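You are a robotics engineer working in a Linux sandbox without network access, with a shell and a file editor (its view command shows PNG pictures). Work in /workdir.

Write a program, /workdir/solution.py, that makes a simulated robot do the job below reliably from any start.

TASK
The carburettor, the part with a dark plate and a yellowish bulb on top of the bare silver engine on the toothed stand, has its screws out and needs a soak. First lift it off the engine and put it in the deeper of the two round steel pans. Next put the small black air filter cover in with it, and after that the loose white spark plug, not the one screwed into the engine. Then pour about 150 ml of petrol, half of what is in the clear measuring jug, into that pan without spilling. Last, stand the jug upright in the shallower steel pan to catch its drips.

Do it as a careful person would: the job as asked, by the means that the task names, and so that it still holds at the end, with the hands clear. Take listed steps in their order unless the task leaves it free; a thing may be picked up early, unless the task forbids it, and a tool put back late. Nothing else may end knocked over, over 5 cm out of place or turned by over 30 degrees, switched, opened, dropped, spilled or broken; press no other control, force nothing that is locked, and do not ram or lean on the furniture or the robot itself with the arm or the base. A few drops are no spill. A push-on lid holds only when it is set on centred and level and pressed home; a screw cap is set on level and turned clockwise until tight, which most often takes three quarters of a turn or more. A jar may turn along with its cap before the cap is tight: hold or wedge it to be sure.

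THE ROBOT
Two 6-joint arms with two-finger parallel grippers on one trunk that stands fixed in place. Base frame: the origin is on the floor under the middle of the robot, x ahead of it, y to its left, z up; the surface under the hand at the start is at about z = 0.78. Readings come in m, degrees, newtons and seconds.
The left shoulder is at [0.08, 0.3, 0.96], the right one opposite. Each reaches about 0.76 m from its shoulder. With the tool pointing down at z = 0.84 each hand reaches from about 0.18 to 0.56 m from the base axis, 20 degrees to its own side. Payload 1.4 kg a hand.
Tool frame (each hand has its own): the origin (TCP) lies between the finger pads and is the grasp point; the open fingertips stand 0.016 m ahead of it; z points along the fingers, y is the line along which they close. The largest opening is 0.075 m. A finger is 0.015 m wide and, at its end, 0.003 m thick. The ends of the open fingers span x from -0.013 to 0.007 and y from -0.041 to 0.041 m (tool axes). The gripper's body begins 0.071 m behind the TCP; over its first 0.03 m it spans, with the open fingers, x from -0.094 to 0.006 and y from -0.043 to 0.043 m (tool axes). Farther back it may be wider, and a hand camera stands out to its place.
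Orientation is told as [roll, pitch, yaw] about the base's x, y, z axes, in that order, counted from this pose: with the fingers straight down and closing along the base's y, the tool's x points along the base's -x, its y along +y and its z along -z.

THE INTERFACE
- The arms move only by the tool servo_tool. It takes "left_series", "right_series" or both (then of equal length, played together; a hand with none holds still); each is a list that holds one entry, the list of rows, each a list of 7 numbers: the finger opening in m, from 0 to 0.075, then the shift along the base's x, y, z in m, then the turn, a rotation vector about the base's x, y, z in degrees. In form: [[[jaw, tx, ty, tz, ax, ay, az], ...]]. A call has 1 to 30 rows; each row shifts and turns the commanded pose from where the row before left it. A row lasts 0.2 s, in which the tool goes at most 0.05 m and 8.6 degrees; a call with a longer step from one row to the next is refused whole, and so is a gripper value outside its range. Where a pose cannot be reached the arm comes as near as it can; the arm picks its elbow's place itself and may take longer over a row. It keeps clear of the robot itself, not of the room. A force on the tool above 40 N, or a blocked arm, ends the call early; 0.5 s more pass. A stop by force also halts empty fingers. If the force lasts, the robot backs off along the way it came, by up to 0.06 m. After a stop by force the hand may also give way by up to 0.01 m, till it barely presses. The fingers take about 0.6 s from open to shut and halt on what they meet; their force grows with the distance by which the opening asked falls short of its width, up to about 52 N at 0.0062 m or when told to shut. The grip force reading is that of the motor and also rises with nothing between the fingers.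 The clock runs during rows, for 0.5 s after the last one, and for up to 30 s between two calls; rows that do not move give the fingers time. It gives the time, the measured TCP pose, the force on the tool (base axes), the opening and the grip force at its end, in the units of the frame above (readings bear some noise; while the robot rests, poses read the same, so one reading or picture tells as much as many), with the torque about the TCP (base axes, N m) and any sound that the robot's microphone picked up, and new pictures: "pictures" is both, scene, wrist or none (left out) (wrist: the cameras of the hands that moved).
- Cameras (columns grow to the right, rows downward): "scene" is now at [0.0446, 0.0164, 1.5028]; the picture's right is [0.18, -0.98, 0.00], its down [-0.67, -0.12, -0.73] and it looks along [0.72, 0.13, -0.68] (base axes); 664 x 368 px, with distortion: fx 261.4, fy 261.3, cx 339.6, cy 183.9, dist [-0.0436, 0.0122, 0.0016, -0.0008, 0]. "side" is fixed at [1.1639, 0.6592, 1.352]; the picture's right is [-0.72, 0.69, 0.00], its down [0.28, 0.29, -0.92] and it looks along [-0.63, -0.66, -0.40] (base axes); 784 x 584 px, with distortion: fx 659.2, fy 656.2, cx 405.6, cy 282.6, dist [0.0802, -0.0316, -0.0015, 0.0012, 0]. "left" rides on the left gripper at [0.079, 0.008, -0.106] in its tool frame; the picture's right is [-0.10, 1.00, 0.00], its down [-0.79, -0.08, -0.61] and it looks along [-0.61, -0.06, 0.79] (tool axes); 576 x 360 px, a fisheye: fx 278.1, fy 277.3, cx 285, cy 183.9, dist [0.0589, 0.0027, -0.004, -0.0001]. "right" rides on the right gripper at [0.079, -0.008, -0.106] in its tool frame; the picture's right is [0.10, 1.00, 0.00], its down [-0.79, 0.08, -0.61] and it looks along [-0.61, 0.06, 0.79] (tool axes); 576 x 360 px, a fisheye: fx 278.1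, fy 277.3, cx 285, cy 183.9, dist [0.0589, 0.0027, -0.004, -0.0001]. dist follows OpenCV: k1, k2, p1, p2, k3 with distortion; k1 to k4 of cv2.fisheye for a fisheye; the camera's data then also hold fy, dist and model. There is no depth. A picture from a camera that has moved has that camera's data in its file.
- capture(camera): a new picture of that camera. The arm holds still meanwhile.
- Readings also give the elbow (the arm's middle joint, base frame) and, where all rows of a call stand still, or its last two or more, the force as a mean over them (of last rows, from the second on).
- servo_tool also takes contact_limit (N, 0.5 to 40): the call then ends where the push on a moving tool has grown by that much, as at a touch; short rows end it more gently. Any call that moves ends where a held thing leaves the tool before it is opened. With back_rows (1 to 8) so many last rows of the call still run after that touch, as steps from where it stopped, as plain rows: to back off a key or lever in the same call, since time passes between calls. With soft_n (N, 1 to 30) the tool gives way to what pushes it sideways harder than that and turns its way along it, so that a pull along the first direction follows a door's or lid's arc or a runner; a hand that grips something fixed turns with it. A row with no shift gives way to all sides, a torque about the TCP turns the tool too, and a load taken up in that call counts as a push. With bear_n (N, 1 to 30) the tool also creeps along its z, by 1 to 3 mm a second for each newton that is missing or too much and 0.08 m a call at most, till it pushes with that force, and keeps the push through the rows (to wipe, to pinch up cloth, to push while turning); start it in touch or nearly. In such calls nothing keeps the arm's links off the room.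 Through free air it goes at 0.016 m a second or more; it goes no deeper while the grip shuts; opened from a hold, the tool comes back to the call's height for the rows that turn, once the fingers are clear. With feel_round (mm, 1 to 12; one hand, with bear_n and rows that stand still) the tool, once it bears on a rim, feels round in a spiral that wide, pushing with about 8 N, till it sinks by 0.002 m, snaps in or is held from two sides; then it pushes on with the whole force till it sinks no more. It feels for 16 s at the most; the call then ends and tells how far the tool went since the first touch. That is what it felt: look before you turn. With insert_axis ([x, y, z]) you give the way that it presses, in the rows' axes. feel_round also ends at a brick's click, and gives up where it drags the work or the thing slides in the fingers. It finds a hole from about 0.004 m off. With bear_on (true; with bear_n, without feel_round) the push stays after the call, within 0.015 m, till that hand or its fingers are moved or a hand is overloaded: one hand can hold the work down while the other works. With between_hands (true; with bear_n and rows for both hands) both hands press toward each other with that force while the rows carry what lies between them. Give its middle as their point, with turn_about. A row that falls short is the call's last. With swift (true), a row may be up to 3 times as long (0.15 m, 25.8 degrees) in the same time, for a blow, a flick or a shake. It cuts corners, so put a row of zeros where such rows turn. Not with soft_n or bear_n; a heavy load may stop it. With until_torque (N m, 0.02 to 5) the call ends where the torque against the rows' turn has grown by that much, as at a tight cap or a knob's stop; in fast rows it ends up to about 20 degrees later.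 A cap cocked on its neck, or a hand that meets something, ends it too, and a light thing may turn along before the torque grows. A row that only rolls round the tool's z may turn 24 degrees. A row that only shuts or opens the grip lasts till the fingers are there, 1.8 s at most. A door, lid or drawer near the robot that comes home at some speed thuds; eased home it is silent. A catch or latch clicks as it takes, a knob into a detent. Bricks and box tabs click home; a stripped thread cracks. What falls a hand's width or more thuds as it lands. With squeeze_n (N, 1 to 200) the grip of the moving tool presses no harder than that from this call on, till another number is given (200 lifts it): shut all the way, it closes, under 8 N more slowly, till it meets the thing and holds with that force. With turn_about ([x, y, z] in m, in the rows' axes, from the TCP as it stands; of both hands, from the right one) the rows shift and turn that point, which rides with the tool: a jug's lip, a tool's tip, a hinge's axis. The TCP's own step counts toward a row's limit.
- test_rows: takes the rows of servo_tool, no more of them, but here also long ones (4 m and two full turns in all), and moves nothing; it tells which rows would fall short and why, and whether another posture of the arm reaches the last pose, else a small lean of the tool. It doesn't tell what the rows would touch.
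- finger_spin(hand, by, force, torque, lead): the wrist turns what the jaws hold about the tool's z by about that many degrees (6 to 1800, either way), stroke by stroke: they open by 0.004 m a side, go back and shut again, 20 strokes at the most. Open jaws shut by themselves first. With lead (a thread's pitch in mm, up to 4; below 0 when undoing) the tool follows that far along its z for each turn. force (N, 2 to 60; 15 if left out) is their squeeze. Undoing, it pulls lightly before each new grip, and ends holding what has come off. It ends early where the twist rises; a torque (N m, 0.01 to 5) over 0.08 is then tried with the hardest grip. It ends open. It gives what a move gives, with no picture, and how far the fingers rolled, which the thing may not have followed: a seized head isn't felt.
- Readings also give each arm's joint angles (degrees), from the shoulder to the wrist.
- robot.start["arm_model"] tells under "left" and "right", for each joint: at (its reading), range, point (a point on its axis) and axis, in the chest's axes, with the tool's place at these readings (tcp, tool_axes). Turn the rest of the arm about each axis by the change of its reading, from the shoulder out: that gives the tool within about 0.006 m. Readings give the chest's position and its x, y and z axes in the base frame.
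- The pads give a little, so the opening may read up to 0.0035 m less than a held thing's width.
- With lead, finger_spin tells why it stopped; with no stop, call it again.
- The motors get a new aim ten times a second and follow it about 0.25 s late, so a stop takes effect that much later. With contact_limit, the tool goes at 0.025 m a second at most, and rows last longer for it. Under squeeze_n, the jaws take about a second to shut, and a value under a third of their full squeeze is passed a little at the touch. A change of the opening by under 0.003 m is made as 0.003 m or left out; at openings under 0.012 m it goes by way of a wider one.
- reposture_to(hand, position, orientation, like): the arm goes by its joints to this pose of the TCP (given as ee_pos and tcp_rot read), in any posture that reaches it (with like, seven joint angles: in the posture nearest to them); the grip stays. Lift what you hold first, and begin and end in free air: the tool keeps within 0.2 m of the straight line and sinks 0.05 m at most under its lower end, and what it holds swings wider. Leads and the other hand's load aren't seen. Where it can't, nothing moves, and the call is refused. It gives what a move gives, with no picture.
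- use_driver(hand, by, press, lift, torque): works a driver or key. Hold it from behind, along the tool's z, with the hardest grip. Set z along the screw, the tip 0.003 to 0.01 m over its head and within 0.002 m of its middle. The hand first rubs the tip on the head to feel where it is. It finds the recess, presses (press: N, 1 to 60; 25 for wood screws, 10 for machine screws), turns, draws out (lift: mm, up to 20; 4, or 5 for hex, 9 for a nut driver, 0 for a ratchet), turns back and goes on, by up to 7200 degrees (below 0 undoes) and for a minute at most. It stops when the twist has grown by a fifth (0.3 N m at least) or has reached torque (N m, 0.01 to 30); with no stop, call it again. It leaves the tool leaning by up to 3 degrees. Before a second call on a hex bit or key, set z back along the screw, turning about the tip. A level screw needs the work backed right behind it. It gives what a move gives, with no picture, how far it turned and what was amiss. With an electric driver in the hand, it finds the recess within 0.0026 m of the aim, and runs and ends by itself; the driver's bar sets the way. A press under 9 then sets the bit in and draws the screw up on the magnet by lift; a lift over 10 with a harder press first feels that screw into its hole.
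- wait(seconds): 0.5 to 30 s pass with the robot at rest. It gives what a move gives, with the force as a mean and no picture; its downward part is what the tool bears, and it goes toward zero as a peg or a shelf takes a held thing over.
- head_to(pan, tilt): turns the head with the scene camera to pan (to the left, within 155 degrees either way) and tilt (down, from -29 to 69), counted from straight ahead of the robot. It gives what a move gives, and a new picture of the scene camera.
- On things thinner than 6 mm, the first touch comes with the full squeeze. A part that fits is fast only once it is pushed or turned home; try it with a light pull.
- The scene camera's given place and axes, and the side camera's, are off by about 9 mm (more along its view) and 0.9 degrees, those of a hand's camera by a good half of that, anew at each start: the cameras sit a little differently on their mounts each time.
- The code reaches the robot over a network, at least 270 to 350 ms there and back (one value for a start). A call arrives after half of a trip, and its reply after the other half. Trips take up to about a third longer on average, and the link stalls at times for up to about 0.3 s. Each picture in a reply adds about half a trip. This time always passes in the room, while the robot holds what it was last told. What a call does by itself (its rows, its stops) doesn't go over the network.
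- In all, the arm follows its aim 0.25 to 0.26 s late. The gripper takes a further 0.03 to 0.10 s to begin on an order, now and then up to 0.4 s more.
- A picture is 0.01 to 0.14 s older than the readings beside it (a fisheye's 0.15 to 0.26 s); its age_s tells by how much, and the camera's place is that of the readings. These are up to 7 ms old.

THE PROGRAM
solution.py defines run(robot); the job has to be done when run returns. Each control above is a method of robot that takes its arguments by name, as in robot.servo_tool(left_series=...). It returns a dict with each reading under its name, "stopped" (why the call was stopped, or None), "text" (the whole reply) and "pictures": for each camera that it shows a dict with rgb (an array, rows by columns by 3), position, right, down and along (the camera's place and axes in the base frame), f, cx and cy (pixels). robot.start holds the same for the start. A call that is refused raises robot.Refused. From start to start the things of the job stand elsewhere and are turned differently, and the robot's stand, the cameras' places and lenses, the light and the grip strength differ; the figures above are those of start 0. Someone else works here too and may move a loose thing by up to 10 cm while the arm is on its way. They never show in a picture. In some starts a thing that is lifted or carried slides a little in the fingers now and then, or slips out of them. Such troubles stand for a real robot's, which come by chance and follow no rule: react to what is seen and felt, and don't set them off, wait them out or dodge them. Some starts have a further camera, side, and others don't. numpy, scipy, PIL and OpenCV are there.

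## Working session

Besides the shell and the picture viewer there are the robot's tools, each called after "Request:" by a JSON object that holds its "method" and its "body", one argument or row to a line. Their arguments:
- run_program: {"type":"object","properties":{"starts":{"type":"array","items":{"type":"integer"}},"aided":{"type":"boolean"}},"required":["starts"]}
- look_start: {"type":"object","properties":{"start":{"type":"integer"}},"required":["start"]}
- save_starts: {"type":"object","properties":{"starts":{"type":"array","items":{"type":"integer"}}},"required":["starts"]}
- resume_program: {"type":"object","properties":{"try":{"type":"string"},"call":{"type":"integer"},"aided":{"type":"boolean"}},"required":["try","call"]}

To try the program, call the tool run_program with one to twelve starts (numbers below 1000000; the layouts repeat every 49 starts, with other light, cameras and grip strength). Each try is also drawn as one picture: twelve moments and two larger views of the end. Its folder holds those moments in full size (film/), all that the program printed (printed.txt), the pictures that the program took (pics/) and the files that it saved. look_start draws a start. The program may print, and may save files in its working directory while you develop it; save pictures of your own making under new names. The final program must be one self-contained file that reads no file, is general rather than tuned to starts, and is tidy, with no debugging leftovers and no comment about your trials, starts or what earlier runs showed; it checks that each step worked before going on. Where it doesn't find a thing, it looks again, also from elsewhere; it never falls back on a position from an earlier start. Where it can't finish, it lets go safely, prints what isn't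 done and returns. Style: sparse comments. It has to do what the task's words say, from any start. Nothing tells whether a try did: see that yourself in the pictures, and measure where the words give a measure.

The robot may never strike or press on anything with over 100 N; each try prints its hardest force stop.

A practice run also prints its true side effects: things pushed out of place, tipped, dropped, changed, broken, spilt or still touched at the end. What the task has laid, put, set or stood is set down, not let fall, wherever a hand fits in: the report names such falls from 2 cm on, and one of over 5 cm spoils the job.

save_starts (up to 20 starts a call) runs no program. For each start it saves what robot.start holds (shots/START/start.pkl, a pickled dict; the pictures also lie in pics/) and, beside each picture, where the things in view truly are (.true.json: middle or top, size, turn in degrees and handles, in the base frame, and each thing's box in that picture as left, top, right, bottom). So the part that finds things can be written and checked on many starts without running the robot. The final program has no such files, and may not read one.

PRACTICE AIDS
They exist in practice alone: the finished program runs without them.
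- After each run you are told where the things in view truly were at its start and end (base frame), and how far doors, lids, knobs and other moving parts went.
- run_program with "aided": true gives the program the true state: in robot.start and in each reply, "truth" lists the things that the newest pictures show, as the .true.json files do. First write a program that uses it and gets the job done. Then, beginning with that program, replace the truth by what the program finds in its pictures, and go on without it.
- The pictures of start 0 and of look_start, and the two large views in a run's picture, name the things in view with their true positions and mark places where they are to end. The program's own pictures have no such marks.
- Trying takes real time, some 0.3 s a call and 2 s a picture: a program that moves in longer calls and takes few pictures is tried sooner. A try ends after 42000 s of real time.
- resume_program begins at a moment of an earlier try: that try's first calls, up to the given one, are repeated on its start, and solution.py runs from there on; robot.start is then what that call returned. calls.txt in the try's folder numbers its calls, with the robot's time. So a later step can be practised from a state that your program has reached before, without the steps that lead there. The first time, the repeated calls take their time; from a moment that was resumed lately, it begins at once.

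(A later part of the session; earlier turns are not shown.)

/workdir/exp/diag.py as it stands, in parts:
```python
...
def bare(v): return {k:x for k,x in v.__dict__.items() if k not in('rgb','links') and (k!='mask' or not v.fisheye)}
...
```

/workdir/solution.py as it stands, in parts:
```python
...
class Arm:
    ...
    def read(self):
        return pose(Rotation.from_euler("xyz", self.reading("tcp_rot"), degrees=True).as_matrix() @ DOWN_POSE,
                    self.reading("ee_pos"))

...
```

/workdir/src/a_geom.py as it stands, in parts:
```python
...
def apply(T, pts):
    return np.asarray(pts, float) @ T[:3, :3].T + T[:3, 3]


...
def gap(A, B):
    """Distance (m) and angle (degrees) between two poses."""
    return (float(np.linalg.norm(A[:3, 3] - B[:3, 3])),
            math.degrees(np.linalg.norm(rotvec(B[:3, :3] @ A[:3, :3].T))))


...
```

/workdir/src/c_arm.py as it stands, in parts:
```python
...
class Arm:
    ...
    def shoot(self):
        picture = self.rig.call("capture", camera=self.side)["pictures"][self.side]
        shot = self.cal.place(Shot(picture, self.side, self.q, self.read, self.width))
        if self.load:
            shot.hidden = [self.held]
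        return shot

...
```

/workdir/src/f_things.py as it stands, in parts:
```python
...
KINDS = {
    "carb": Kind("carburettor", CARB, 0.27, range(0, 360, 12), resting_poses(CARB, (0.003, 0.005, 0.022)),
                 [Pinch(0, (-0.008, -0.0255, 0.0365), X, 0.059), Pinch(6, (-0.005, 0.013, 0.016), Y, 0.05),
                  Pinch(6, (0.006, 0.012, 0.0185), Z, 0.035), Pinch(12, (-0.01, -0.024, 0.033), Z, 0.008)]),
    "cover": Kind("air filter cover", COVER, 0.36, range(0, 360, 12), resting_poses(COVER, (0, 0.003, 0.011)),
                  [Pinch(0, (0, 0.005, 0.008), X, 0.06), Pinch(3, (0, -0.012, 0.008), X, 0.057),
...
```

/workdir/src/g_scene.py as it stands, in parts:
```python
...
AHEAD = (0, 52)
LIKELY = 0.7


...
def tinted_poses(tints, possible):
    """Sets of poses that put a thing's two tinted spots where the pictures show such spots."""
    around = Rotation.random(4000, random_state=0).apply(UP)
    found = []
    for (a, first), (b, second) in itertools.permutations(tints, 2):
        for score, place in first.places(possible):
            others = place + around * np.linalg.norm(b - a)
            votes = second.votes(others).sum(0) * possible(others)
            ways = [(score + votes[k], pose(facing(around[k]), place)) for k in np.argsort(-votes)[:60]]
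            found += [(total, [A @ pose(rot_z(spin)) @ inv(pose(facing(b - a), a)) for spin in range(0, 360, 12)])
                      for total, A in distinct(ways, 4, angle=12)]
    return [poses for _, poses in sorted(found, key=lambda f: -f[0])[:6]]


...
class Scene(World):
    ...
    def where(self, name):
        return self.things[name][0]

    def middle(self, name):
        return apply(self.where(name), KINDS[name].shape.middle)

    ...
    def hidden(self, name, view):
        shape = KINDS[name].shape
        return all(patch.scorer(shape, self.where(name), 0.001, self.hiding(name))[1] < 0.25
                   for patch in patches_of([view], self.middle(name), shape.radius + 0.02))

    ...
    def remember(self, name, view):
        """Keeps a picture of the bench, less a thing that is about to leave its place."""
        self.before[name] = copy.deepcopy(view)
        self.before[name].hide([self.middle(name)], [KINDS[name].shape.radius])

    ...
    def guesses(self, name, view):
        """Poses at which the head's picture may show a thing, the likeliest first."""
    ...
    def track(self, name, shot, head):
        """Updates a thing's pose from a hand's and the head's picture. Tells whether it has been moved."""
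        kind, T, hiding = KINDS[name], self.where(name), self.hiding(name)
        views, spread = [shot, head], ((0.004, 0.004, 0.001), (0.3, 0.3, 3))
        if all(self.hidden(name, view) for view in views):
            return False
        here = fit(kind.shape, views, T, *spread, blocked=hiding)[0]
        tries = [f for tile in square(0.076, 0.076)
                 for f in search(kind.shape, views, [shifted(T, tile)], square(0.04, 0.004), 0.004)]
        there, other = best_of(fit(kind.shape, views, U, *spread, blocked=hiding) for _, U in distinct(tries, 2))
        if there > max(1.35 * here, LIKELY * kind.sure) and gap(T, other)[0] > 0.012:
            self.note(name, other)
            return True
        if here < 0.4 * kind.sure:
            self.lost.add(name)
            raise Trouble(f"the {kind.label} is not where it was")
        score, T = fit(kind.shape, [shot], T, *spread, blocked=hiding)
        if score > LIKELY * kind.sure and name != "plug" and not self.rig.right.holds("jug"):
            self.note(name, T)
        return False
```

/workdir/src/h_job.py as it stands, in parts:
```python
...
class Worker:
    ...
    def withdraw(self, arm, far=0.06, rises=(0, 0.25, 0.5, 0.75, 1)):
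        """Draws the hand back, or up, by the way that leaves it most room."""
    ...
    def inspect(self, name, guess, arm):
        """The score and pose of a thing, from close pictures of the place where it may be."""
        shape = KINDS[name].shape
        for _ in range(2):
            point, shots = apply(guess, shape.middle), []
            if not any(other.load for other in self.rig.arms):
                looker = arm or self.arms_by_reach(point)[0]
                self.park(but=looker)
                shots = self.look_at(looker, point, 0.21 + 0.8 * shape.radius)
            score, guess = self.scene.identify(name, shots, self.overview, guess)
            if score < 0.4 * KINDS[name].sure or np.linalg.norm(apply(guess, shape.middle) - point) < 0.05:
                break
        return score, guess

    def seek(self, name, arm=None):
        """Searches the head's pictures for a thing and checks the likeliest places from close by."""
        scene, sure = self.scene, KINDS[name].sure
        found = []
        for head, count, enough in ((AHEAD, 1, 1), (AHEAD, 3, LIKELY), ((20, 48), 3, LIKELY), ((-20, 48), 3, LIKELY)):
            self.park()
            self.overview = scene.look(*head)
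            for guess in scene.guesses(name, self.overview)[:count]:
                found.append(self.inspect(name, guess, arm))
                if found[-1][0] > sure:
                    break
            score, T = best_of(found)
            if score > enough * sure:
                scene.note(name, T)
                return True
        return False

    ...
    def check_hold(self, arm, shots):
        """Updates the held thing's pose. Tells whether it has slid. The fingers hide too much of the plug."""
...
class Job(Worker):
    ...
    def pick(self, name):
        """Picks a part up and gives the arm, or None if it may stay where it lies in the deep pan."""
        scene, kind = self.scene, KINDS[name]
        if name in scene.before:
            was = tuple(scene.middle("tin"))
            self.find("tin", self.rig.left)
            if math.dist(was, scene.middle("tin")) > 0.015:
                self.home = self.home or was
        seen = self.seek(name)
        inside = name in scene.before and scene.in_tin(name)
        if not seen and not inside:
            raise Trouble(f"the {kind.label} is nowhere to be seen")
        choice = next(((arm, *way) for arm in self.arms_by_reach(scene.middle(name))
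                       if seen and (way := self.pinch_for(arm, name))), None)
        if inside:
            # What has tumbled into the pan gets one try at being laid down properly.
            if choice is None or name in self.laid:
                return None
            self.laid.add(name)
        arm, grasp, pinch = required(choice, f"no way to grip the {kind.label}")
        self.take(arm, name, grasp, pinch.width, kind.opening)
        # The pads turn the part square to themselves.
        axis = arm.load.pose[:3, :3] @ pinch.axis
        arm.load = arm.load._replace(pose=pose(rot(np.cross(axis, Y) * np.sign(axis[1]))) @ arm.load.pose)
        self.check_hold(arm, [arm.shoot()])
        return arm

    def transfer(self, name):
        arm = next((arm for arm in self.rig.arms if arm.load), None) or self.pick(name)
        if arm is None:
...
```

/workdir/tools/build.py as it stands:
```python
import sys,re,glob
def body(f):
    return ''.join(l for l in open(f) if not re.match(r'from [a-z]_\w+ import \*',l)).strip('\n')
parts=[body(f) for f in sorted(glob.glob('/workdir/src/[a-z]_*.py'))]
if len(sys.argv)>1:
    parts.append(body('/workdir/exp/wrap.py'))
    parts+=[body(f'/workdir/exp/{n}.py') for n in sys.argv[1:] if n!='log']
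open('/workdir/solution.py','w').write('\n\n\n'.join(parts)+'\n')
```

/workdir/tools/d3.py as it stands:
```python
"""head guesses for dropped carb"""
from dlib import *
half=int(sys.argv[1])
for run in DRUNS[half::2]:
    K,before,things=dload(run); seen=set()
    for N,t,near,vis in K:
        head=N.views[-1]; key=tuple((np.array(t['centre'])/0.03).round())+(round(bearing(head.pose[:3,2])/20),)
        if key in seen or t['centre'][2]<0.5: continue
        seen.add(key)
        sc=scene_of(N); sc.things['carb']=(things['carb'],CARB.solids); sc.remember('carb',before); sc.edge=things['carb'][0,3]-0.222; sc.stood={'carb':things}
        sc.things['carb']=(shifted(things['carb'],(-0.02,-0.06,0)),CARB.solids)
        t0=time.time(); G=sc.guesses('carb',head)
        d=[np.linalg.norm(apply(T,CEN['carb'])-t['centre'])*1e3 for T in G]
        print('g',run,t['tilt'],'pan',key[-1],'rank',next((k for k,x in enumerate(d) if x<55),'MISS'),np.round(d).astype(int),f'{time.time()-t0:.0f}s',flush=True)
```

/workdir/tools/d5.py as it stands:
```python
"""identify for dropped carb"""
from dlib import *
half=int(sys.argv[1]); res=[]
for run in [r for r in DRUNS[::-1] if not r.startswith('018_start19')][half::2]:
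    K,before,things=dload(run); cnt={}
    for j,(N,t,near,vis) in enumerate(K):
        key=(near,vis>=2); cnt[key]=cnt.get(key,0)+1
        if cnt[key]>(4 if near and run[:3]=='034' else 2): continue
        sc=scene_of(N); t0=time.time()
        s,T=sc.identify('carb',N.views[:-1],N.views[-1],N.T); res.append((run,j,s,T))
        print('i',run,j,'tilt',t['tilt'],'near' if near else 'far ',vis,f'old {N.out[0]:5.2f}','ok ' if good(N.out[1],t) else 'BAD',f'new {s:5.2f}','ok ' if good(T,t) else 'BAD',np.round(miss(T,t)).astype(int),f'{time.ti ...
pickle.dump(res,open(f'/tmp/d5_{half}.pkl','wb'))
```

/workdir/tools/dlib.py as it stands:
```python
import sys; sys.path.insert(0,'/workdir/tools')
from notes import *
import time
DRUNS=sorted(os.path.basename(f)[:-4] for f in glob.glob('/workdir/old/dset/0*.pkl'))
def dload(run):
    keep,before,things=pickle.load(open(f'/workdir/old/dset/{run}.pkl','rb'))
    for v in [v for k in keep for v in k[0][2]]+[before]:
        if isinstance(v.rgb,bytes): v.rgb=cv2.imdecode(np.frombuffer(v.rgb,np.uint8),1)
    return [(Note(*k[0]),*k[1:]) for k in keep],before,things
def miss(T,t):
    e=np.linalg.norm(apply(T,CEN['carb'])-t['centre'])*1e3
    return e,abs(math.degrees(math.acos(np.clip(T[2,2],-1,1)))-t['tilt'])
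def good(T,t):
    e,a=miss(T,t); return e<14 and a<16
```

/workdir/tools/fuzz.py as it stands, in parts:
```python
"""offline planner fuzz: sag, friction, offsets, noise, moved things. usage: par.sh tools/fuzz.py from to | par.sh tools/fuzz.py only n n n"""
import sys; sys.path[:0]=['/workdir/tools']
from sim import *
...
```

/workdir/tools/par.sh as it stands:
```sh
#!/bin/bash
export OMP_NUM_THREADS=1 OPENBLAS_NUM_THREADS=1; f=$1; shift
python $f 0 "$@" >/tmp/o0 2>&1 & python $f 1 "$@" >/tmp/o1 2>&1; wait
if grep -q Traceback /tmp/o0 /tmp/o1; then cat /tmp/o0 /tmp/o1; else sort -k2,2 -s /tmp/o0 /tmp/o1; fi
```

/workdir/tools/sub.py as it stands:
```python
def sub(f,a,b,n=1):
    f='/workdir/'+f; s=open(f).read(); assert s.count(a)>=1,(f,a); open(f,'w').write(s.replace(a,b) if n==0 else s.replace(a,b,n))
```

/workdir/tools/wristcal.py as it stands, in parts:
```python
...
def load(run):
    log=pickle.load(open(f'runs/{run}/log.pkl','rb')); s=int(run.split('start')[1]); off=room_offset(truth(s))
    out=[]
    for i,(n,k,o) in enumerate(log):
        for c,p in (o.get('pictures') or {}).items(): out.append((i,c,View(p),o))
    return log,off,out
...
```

```bash
cd /workdir && cat > /tmp/e.py <<'EOF'
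import sys; sys.path.insert(0,'/workdir/tools')
from sub import sub
sub('src/h_job.py','''        shape = KINDS[name].shape
        for _ in range(2):
            point, shots''','''        shape, found = KINDS[name].shape, []
        for _ in range(2):
            point, shots''')
sub('src/h_job.py','''self.overview, guess)
            if score < 0.4 * KINDS[name].sure or np.linalg.norm(apply(guess, shape.middle) - point) < 0.05:
                break
        return score, guess
''','''self.overview, guess)
            found.append((score, guess))
            if score < FAINT * KINDS[name].sure or np.linalg.norm(apply(guess, shape.middle) - point) < 0.05:
                break
        return max(score for score, T in found if np.less(gap(T, guess), (0.025, 20)).all()), guess
''')
sub('src/h_job.py','''        found = []
        for head, count, enough''','''        found, bare = [], []
        for head, count, enough''')
sub('src/h_job.py','''            for guess in scene.guesses(name, self.overview)[:count]:
                found.append(self.inspect(name, guess, arm))
                if found[-1][0] > sure:
                    break
''','''            guesses = [T for T in scene.guesses(name, self.overview) if all(gap(T, U)[0] > 0.03 for U in bare)]
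            for guess in guesses[:count]:
                found.append(self.inspect(name, guess, arm))
                if found[-1][0] > sure:
                    break
                if found[-1][0] < FAINT * sure:
                    bare.append(guess)
''')
sub('src/g_scene.py','LIKELY = 0.7\n','LIKELY, FAINT = 0.7, 0.4\n')
sub('src/g_scene.py','here < 0.4 * kind.sure','here < FAINT * kind.sure')
sub('src/h_job.py','''np.sign(axis[1]))) @ arm.load.pose)
        self.check_hold(arm, [arm.shoot()])
''','''np.sign(axis[1]))) @ arm.load.pose)
        rise = scene.where("tin")[2, 3] + 0.075 - apply(arm.tool, arm.held)[:, 2].min()
        if rise > 0 and math.dist(scene.middle(name), scene.middle("tin")) < 0.17:
            self.withdraw(arm, rise, (1, 0.5, 0))
        self.check_hold(arm, [arm.shoot()])
''')
EOF
python /tmp/e.py; cat tools/fz.sh; sed -n 1,80p tools/fuzz.py | cut -c1-220; cat exp/drop.py; cat drops.json
```

```text
#!/bin/bash
# fz.sh NAME args -> fuzz/NAME.txt + summary of the troubled seeds
cd /workdir; mkdir -p fuzz; n=$1; shift; bash tools/par.sh tools/fuzz.py "$@" > fuzz/$n.txt
echo "$(grep -c '|Done' fuzz/$n.txt) done of $(grep -c '^s ' fuzz/$n.txt); FAR $(grep -c FAR fuzz/$n.txt)"
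python - "$n" <<'P'
import sys,re,itertools
for l in open(f'/workdir/fuzz/{sys.argv[1]}.txt'):
    if re.search(r'Trouble: (?!force|left )',l) or 'CRASH' in l or not l.startswith('s '):
        p=[re.sub(r'@.*|(?<=Not done).*','',x) for x in re.sub(r'(<[^>]*>|vis \w+ [\d.]+)( ; )?|air filter ','',l.strip()).split(' ; ')]
        print('; '.join(k+(f' x{n}' if n>1 else '') for k,g in itertools.groupby(p) for n in [len(list(g))]).replace('Trouble: ','')[:260])
P
"""offline planner fuzz: sag, friction, offsets, noise, moved things. usage: par.sh tools/fuzz.py from to | par.sh tools/fuzz.py only n n n"""
import sys; sys.path[:0]=['/workdir/tools']
from sim import *
import sim
LAY=sorted(int(x) for x in os.listdir('/workdir/shots'))
RAD={'carb':0.13,'cover':0.05,'plug':0.035,'tin':0.085,'dish':0.075,'jug':0.075}
MASS={'carb':0.2,'cover':0.03,'plug':0.04,'jug':0.35,'tin':0.35}
class Soft(Robot):
    def __init__(s,seed):
        s.k=LAY[seed%len(LAY)]; super().__init__(s.k); s.rng=r=np.random.default_rng(seed); s.true=Calibration(s.ch,None)
        for h in SIDES:
            x=np.zeros(18); x[:6]=r.normal((0,-.015,.004,0,0,0),(.005,.005,.004,.05,.03,.05)); x[6:9]=r.normal(0,.005,3); x[6]+=.22*x[3]; x[15:]=r.normal((.006,0,0),.003); s.true.arm[h]=x
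        s.edge=edge=s.P['carb'][0,3]-0.222; s.eng=s.P['carb'][:2,3].copy(); s.dropped=None
        n=r.choice(['cover','tin','dish','jug','plug',''],p=[.15,.15,.15,.15,.05,.35])
        for _ in range(50 if n else 0):
            Q=shifted(s.P[n],heading(r.uniform(0,360))*r.uniform(.04,.1)); Q[:3,:3]=rot_z(r.uniform(-20,20))@Q[:3,:3]
            if Q[0,3]>edge+RAD[n]*0.8 and all(np.hypot(*(Q-s.P[m])[:2,3])>RAD[n]+RAD[m]+.025 for m in s.P if m!=n):
                s.P[n]=Q; s.notes.append(f'moved {n} to {Q[0,3]:.2f},{Q[1,3]:.2f}'); break
        s.tin0=s.P['tin'][:2,3].copy(); s.q={h:s.ch[h].at.copy() for h in SIDES}; s.gain=r.uniform(.7,1.4); s.w=0; s.minroom=99; s.chaos=float(os.environ.get('CHAOS',0))
    def sag(s,h,q):
        T,pts,links=s.ch[h].frames(q); out=links[0]@s.ch[h].out; m=MASS[s.held[h][0]] if h in s.held else 0
        d=np.array([(T[:3,3]-pts[k])@out for k in (1,2,3)])
        return np.r_[0,s.gain*d*(np.array([.03,.02,.03])+m*np.array([.06,.06,.15])),0,0]
    def servo_tool(s,**kw):
        h='left' if 'left_series' in kw else 'right'; far=False; s.calls+=1; ch=s.ch[h]
        for r in kw[h+'_series'][0]:
            assert np.linalg.norm(r[1:4])<=0.05 and np.linalg.norm(r[4:])<=8.6 and 0<=r[0]<=0.075,r
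            s.rows+=1; C=s.cmd[h]; s.cmd[h]=C=pose(rot(np.radians(r[4:]))@C[:3,:3],C[:3,3]+r[1:4])
            for d in np.arange(0,.1,.001):
                q=ch.solve(shifted(C,d*unit(ch.points[1]-apply(C,ch.wrist))))
                if not np.isnan(q).any(): break
            else: q=s.q[h]
            q=np.clip(q,ch.low*[1,1,0,1,1,1],ch.high); e=gap(ch.forward(q),C); far|=e[0]>0.012 or e[1]>5; last=q
            q=q+s.sag(h,q); band=np.radians([.25,.3,.35,.7,.7,.7])*s.rng.uniform(.3,1.2,6)
            s.q[h]=q=np.clip(s.q[h],q-band,q+band); T=ch.forward(q); s.minroom=min(s.minroom,ch.room(q))
            s.now[h+'_joint angles']=np.insert(np.degrees(q),2,0).round(1).tolist(); s.now[h+'_ee_pos']=T[:3,3].tolist()
            s.now[h+'_tcp_rot']=Rotation.from_matrix(T[:3,:3]@DOWN_POSE).as_euler('xyz',degrees=True).tolist()
            C=s.true.true_tool(h,q)
            if r[0]>0 and s.dropped==h: s.dropped=None
            if r[0]==0 and h not in s.held and s.dropped!=h:
                n=min(s.P,key=lambda n:KINDS[n].shape.distance(apply(inv(s.P[n]),C[:3,3]))); H=inv(C)@s.P[n]
                if n in PARTS and s.rng.random()<.2: H=pose(rot(Y*s.rng.normal(0,.1)),s.rng.normal(0,(.003,0,.002)))@H
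                s.held[h]=(n,H); s.now[h+'_width']=s.w if n in PARTS else .0096
            elif r[0]>0:
                if h in s.held:
                    n=s.held.pop(h)[0]; ref=s.P['tin' if n!='jug' else 'dish']; d=(apply(s.P[n],KINDS[n].shape.middle*(n!='jug'))-ref[:3,3])*1e3
                    s.notes.append(f"{n}@{d[0]:.0f},{d[1]:.0f},{d[2]:.0f} y{bearing(s.P[n][:3,0 if n!='plug' else 2]):.0f} t{math.degrees(math.acos(min(1,s.P[n][2,2]))):.0f} r{ch.room(q):.0f}")
                    if n=='tin': s.P[n]=pose(p=np.r_[s.P[n][:2,3],BENCH]); s.notes.append(f'TINBACK {h} {np.hypot(*(s.P[n][:2,3]-s.tin0))*1e3:.0f}')
                    if n=='jug': s.P[n]=pose(rot_z(bearing(s.P[n][:3,0])),np.r_[s.P[n][:2,3],BENCH+0.014*(np.hypot(*d[:2])<40)])
                s.now[h+'_width']=r[0]
            if h in s.held:
                if s.held[h][0]=='tin':
                    D=C@s.held[h][1]@inv(s.P['tin'])
                    for m in PARTS:
                        if np.hypot(*(s.P[m]-s.P['tin'])[:2,3])<.07: s.P[m]=D@s.P[m]
                s.P[s.held[h][0]]=C@s.held[h][1]
            s.vol=min(s.vol,max(0,150+15.5*(69.1-math.degrees(math.acos(min(1,s.P['jug'][2,2]))))))
            stop=s.rng.random()<s.chaos/2500 and s.rows>500 and 'force'
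            if h in s.held and r[1] and s.held[h][0] in PARTS and s.rng.random()<s.chaos/400+0.03*bool(os.environ.get('KNOCK') and s.held[h][0]=='carb' and 'KNOCK' not in ''.join(s.notes)):
                n=s.held.pop(h)[0]; s.now[h+'_width']=0.0; s.dropped=h; stop='left '+n; K=KINDS[n]; edge=s.edge
                for _ in range(50 if os.environ.get('KNOCK') else 0):
                    Q=shifted(s.P['tin'],heading(s.rng.uniform(-170,-10))*s.rng.uniform(.04,.13))
                    if Q[0,3]>edge+.05 and all(np.hypot(*(Q-s.P[m])[:2,3])>.16 for m in ('dish','jug')):
                        for m in PARTS:
                            if np.hypot(*(s.P[m]-s.P['tin'])[:2,3])<.07: s.P[m]=Q@inv(s.P['tin'])@s.P[m]
                        s.P['tin']=Q; stop+=f' KNOCK {Q[0,3]:.2f},{Q[1,3]:.2f}'; break
                for k in range(500):
                    p=np.r_[s.P[n][:2,3]+s.rng.normal(0,.03+k*.0005,2),BENCH]
                    if p[0]>edge+.03 and np.hypot(*(p[:2]-s.eng))>.14 and all(np.hypot(*(p-s.P[m][:3,3])[:2])>.04+(.04 if m=='carb' else RAD[m]) for m in s.P if m!=n): break
                s.P[n]=pose(rot_z(s.rng.uniform(0,360)),p)@K.rests[s.rng.choice([0,0,1,2,-1,-1] if n=='carb' else [0,-1])]; stop+=f' {p[0]:.2f},{p[1]:.2f} t{math.degrees(math.acos(np.clip(s.P[n][2,2],-1,1))):.0f}'
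            if stop: s.cmd[h]=T.copy(); return dict(s.now,stopped=stop)
        if far: s.notes.append('FAR'); s.cmd[h]=ch.forward(last)
        return dict(s.now,**({'x out of reach':1} if far else {}))
def fstub(R):
    stub(R); r=R.rng
    def solve(c): c.arm={h:x.copy() for h,x in R.true.arm.items()}; return {'a':8}
    Calibration.solve=solve; Calibration.refine=lambda *a,**k:0
    def noisy(n,s): T=shifted(R.P[n],r.normal(0,(s,s,0))); T[:3,:3]=rot_z(r.normal(0,s*700))@T[:3,:3]; return T
    Scene.guesses=lambda s,n,v:[noisy(n,.003)]; Scene.identify=lambda s,n,v,h,g:(0.5,noisy(n,.0015))
    def hidden(s,name,view):
import os,re,json
_k=re.search(r'start(\d+)',os.getcwd()); DROP=json.load(open('/workdir/drops.json')).get(_k.group(1) if _k else '',{})
print(DROP)
_send=Arm.send
def _dsend(s,rows,**o):
    n=s.load and s.load.name
    if n=='jug': n='rim' if s.width<0.007 else 'handle' if JOB[0].left_over is None else 'after'
    if n and n+'_at' in DROP:
        p=s.tool[:3,3]+np.cumsum([r[1:4] for r in rows],0); near=np.linalg.norm((p-JOB[0].scene.where('tin')[:3,3])[:,:2],axis=1)<DROP[n+'_at']/1000
        if near.any(): DROP[n]=max(0,int(near.argmax())-1); del DROP[n+'_at']
    if n in DROP:
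        if len(rows)>DROP[n]:
            k=DROP.pop(n); _send(s,rows[:k]); w=min(0.075,s.width+0.02); say('dropping',n,s.tool[:3,3].round(3))
            s.rig.call('servo_tool',**{f'{s.side}_series':[[[w]+r[1:] for r in rows[k:k+2]]+[[w]+[0.0]*6]*2+[[0.0]*7]]})
            raise Trouble('DEV DROP')
        DROP[n]-=len(rows)
    return _send(s,rows,**o)
Arm.send=_dsend
if DROP.get('only')=='parts':
    def _nop(s): s.full=s.left_over=0
    Job.pour=Job.stand_jug=_nop
if DROP.get('only')=='jug':
    Job.transfer=lambda s,n:None
if 'home' in DROP:
    _pip=Job.put_in_pan
    def _pip2(s,n):
        if n==DROP.get('at','carb'): s.home=tuple(s.scene.middle('tin')+(*DROP['home'],0)); say('home',s.home)
        _pip(s,n)
    Job.put_in_pan=_pip2
if DROP.get('only')=='carb':
    def _nop(s): s.full=s.left_over=0
    Job.pour=Job.stand_jug=_nop; _pip3=Job.put_in_pan
    Job.put_in_pan=lambda s,n:_pip3(s,n) if n=='carb' else None
{"409": {"only": "carb", "carb": 16}, "410": {"only": "carb", "carb": 17}, "411": {"only": "carb", "carb": 18}, "412": {"only": "carb", "carb": 19}, "413": {"only": "carb", "carb": 20}, "415": {"only": "carb", "carb": 16}, "416": {"only": "carb", "carb": 17}, "417": {"only": "carb", "carb": 18}, "418": {"only": "carb", "carb": 19}, "419": {"only": "carb", "carb": 20}}
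```

```bash
cd /workdir && sed -i "s/    Calibration.solve=solve; Calibration.refine=lambda \*a,\*\*k:0/    Calibration.solve=solve; Calibration.refine=lambda *a,**k:0; Scene.remember=lambda s,n,v:s.before.update({n:v})/" tools/fuzz.py && time CHAOS=1 KNOCK=1 tools/fz.sh e 0 24
```

```text
bash: tools/fz.sh: Permission denied

real	0m0.001s
user	0m0.001s
sys	0m0.000s
```

```bash
cd /workdir && time CHAOS=1 KNOCK=1 bash tools/fz.sh e 0 24
```

```text
17 done of 24; FAR 0
s    0 L0 cpu 15 minroom 2 moved plug to 0.37,0.21; |force| x2; |left carb KNOCK 0.56,-0.17 0.59,-0.04 t180|; |no way to grip the carburettor| x4; |Not done
s    1 L1 cpu 15 minroom -0 |left carb KNOCK 0.35,-0.23 0.52,0.26 t0|; |left carb KNOCK 0.32,-0.32 0.62,0.24 t180|; |no way to grip the carburettor| x2; |force|; |no way to grip the carburettor|; |Not done
s    5 L5 cpu 12 minroom 3 |left carb KNOCK 0.37,-0.23 0.64,0.10 t31|; |force|; |no way to grip the carburettor| x4; |Not done
s    7 L7 cpu 47 minroom -13 moved cover to 0.38,0.37; |left carb KNOCK 0.41,-0.15 0.29,-0.19 t180|; carb; tin; TINBACK right 3; |force|; |left cover KNOCK 0.35,-0.19 0.33,0.05 t180|; cover; |the deep pan is not back in its place| x2; |left plug KNOCK 0.40,-0.
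s    8 L8 cpu 12 minroom 5 moved cover to 0.58,0.44; |left carb KNOCK 0.36,-0.12 0.67,0.05 t31|; |no way to grip the carburettor| x5; |Not done
s   11 L11 cpu 32 minroom 3 moved dish to 0.68,-0.14; |left carb KNOCK 0.34,-0.20 0.52,-0.22 t180|; carb; tin; TINBACK right 23; |left cover KNOCK 0.38,-0.24 0.45,0.39 t180|; cover; |the deep pan is not back in its place| x2; plug; |the deep pan is not back in
s   12 L12 cpu 40 minroom 4 moved cover to 0.51,0.40; |left carb KNOCK 0.35,-0.11 0.42,0.01 t23|; |force|; carb; tin; TINBACK right 24; |left cover KNOCK 0.37,-0.10 0.37,0.03 t0|; cover; |the deep pan is not back in its place| x2; plug; |the deep pan is not ba
s   13 L13 cpu 15 minroom 2 moved cover to 0.41,0.53; |force|; |left carb KNOCK 0.35,-0.05 0.47,-0.11 t31|; |force|; |no way to grip the carburettor| x3; |Not done
s   14 L14 cpu 12 minroom 4 |left carb KNOCK 0.39,-0.15 0.71,0.15 t180|; |no way to grip the carburettor| x2; |force|; |no way to grip the carburettor| x2; |Not done
s   16 L16 cpu 15 minroom 3 |left carb KNOCK 0.44,-0.12 0.60,0.12 t180|; |no way to grip the carburettor| x5; |Not done
s   18 L18 cpu 41 minroom 1 |left carb KNOCK 0.44,-0.19 0.49,0.03 t0|; |no way to grip the carburettor|; |force|; |no way to grip the carburettor| x2; carb; tin; TINBACK right 5; cover; plug; jug x2; |Done; poured about 155 of 300 ml.|
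real	5m51.824s
user	11m17.624s
sys	0m5.113s
```

```bash
cd /workdir && cat > drops.json <<'EOF'
{"411": {"only": "carb", "carb": 18}, "416": {"only": "carb", "carb": 17}, "419": {"only": "carb", "carb": 20}, "420": {"only": "carb", "carb": 17}, "421": {"only": "carb", "carb": 19}, "422": {"only": "parts", "carb": 5, "cover": 4}, "423": {"only": "parts", "cover": 14, "plug": 5}, "424": {"only": "parts", "cover": 17, "plug": 14}}
EOF
python tools/build.py diag drop && python -c "import ast;ast.parse(open('solution.py').read())"
```

```text
(no output)
```

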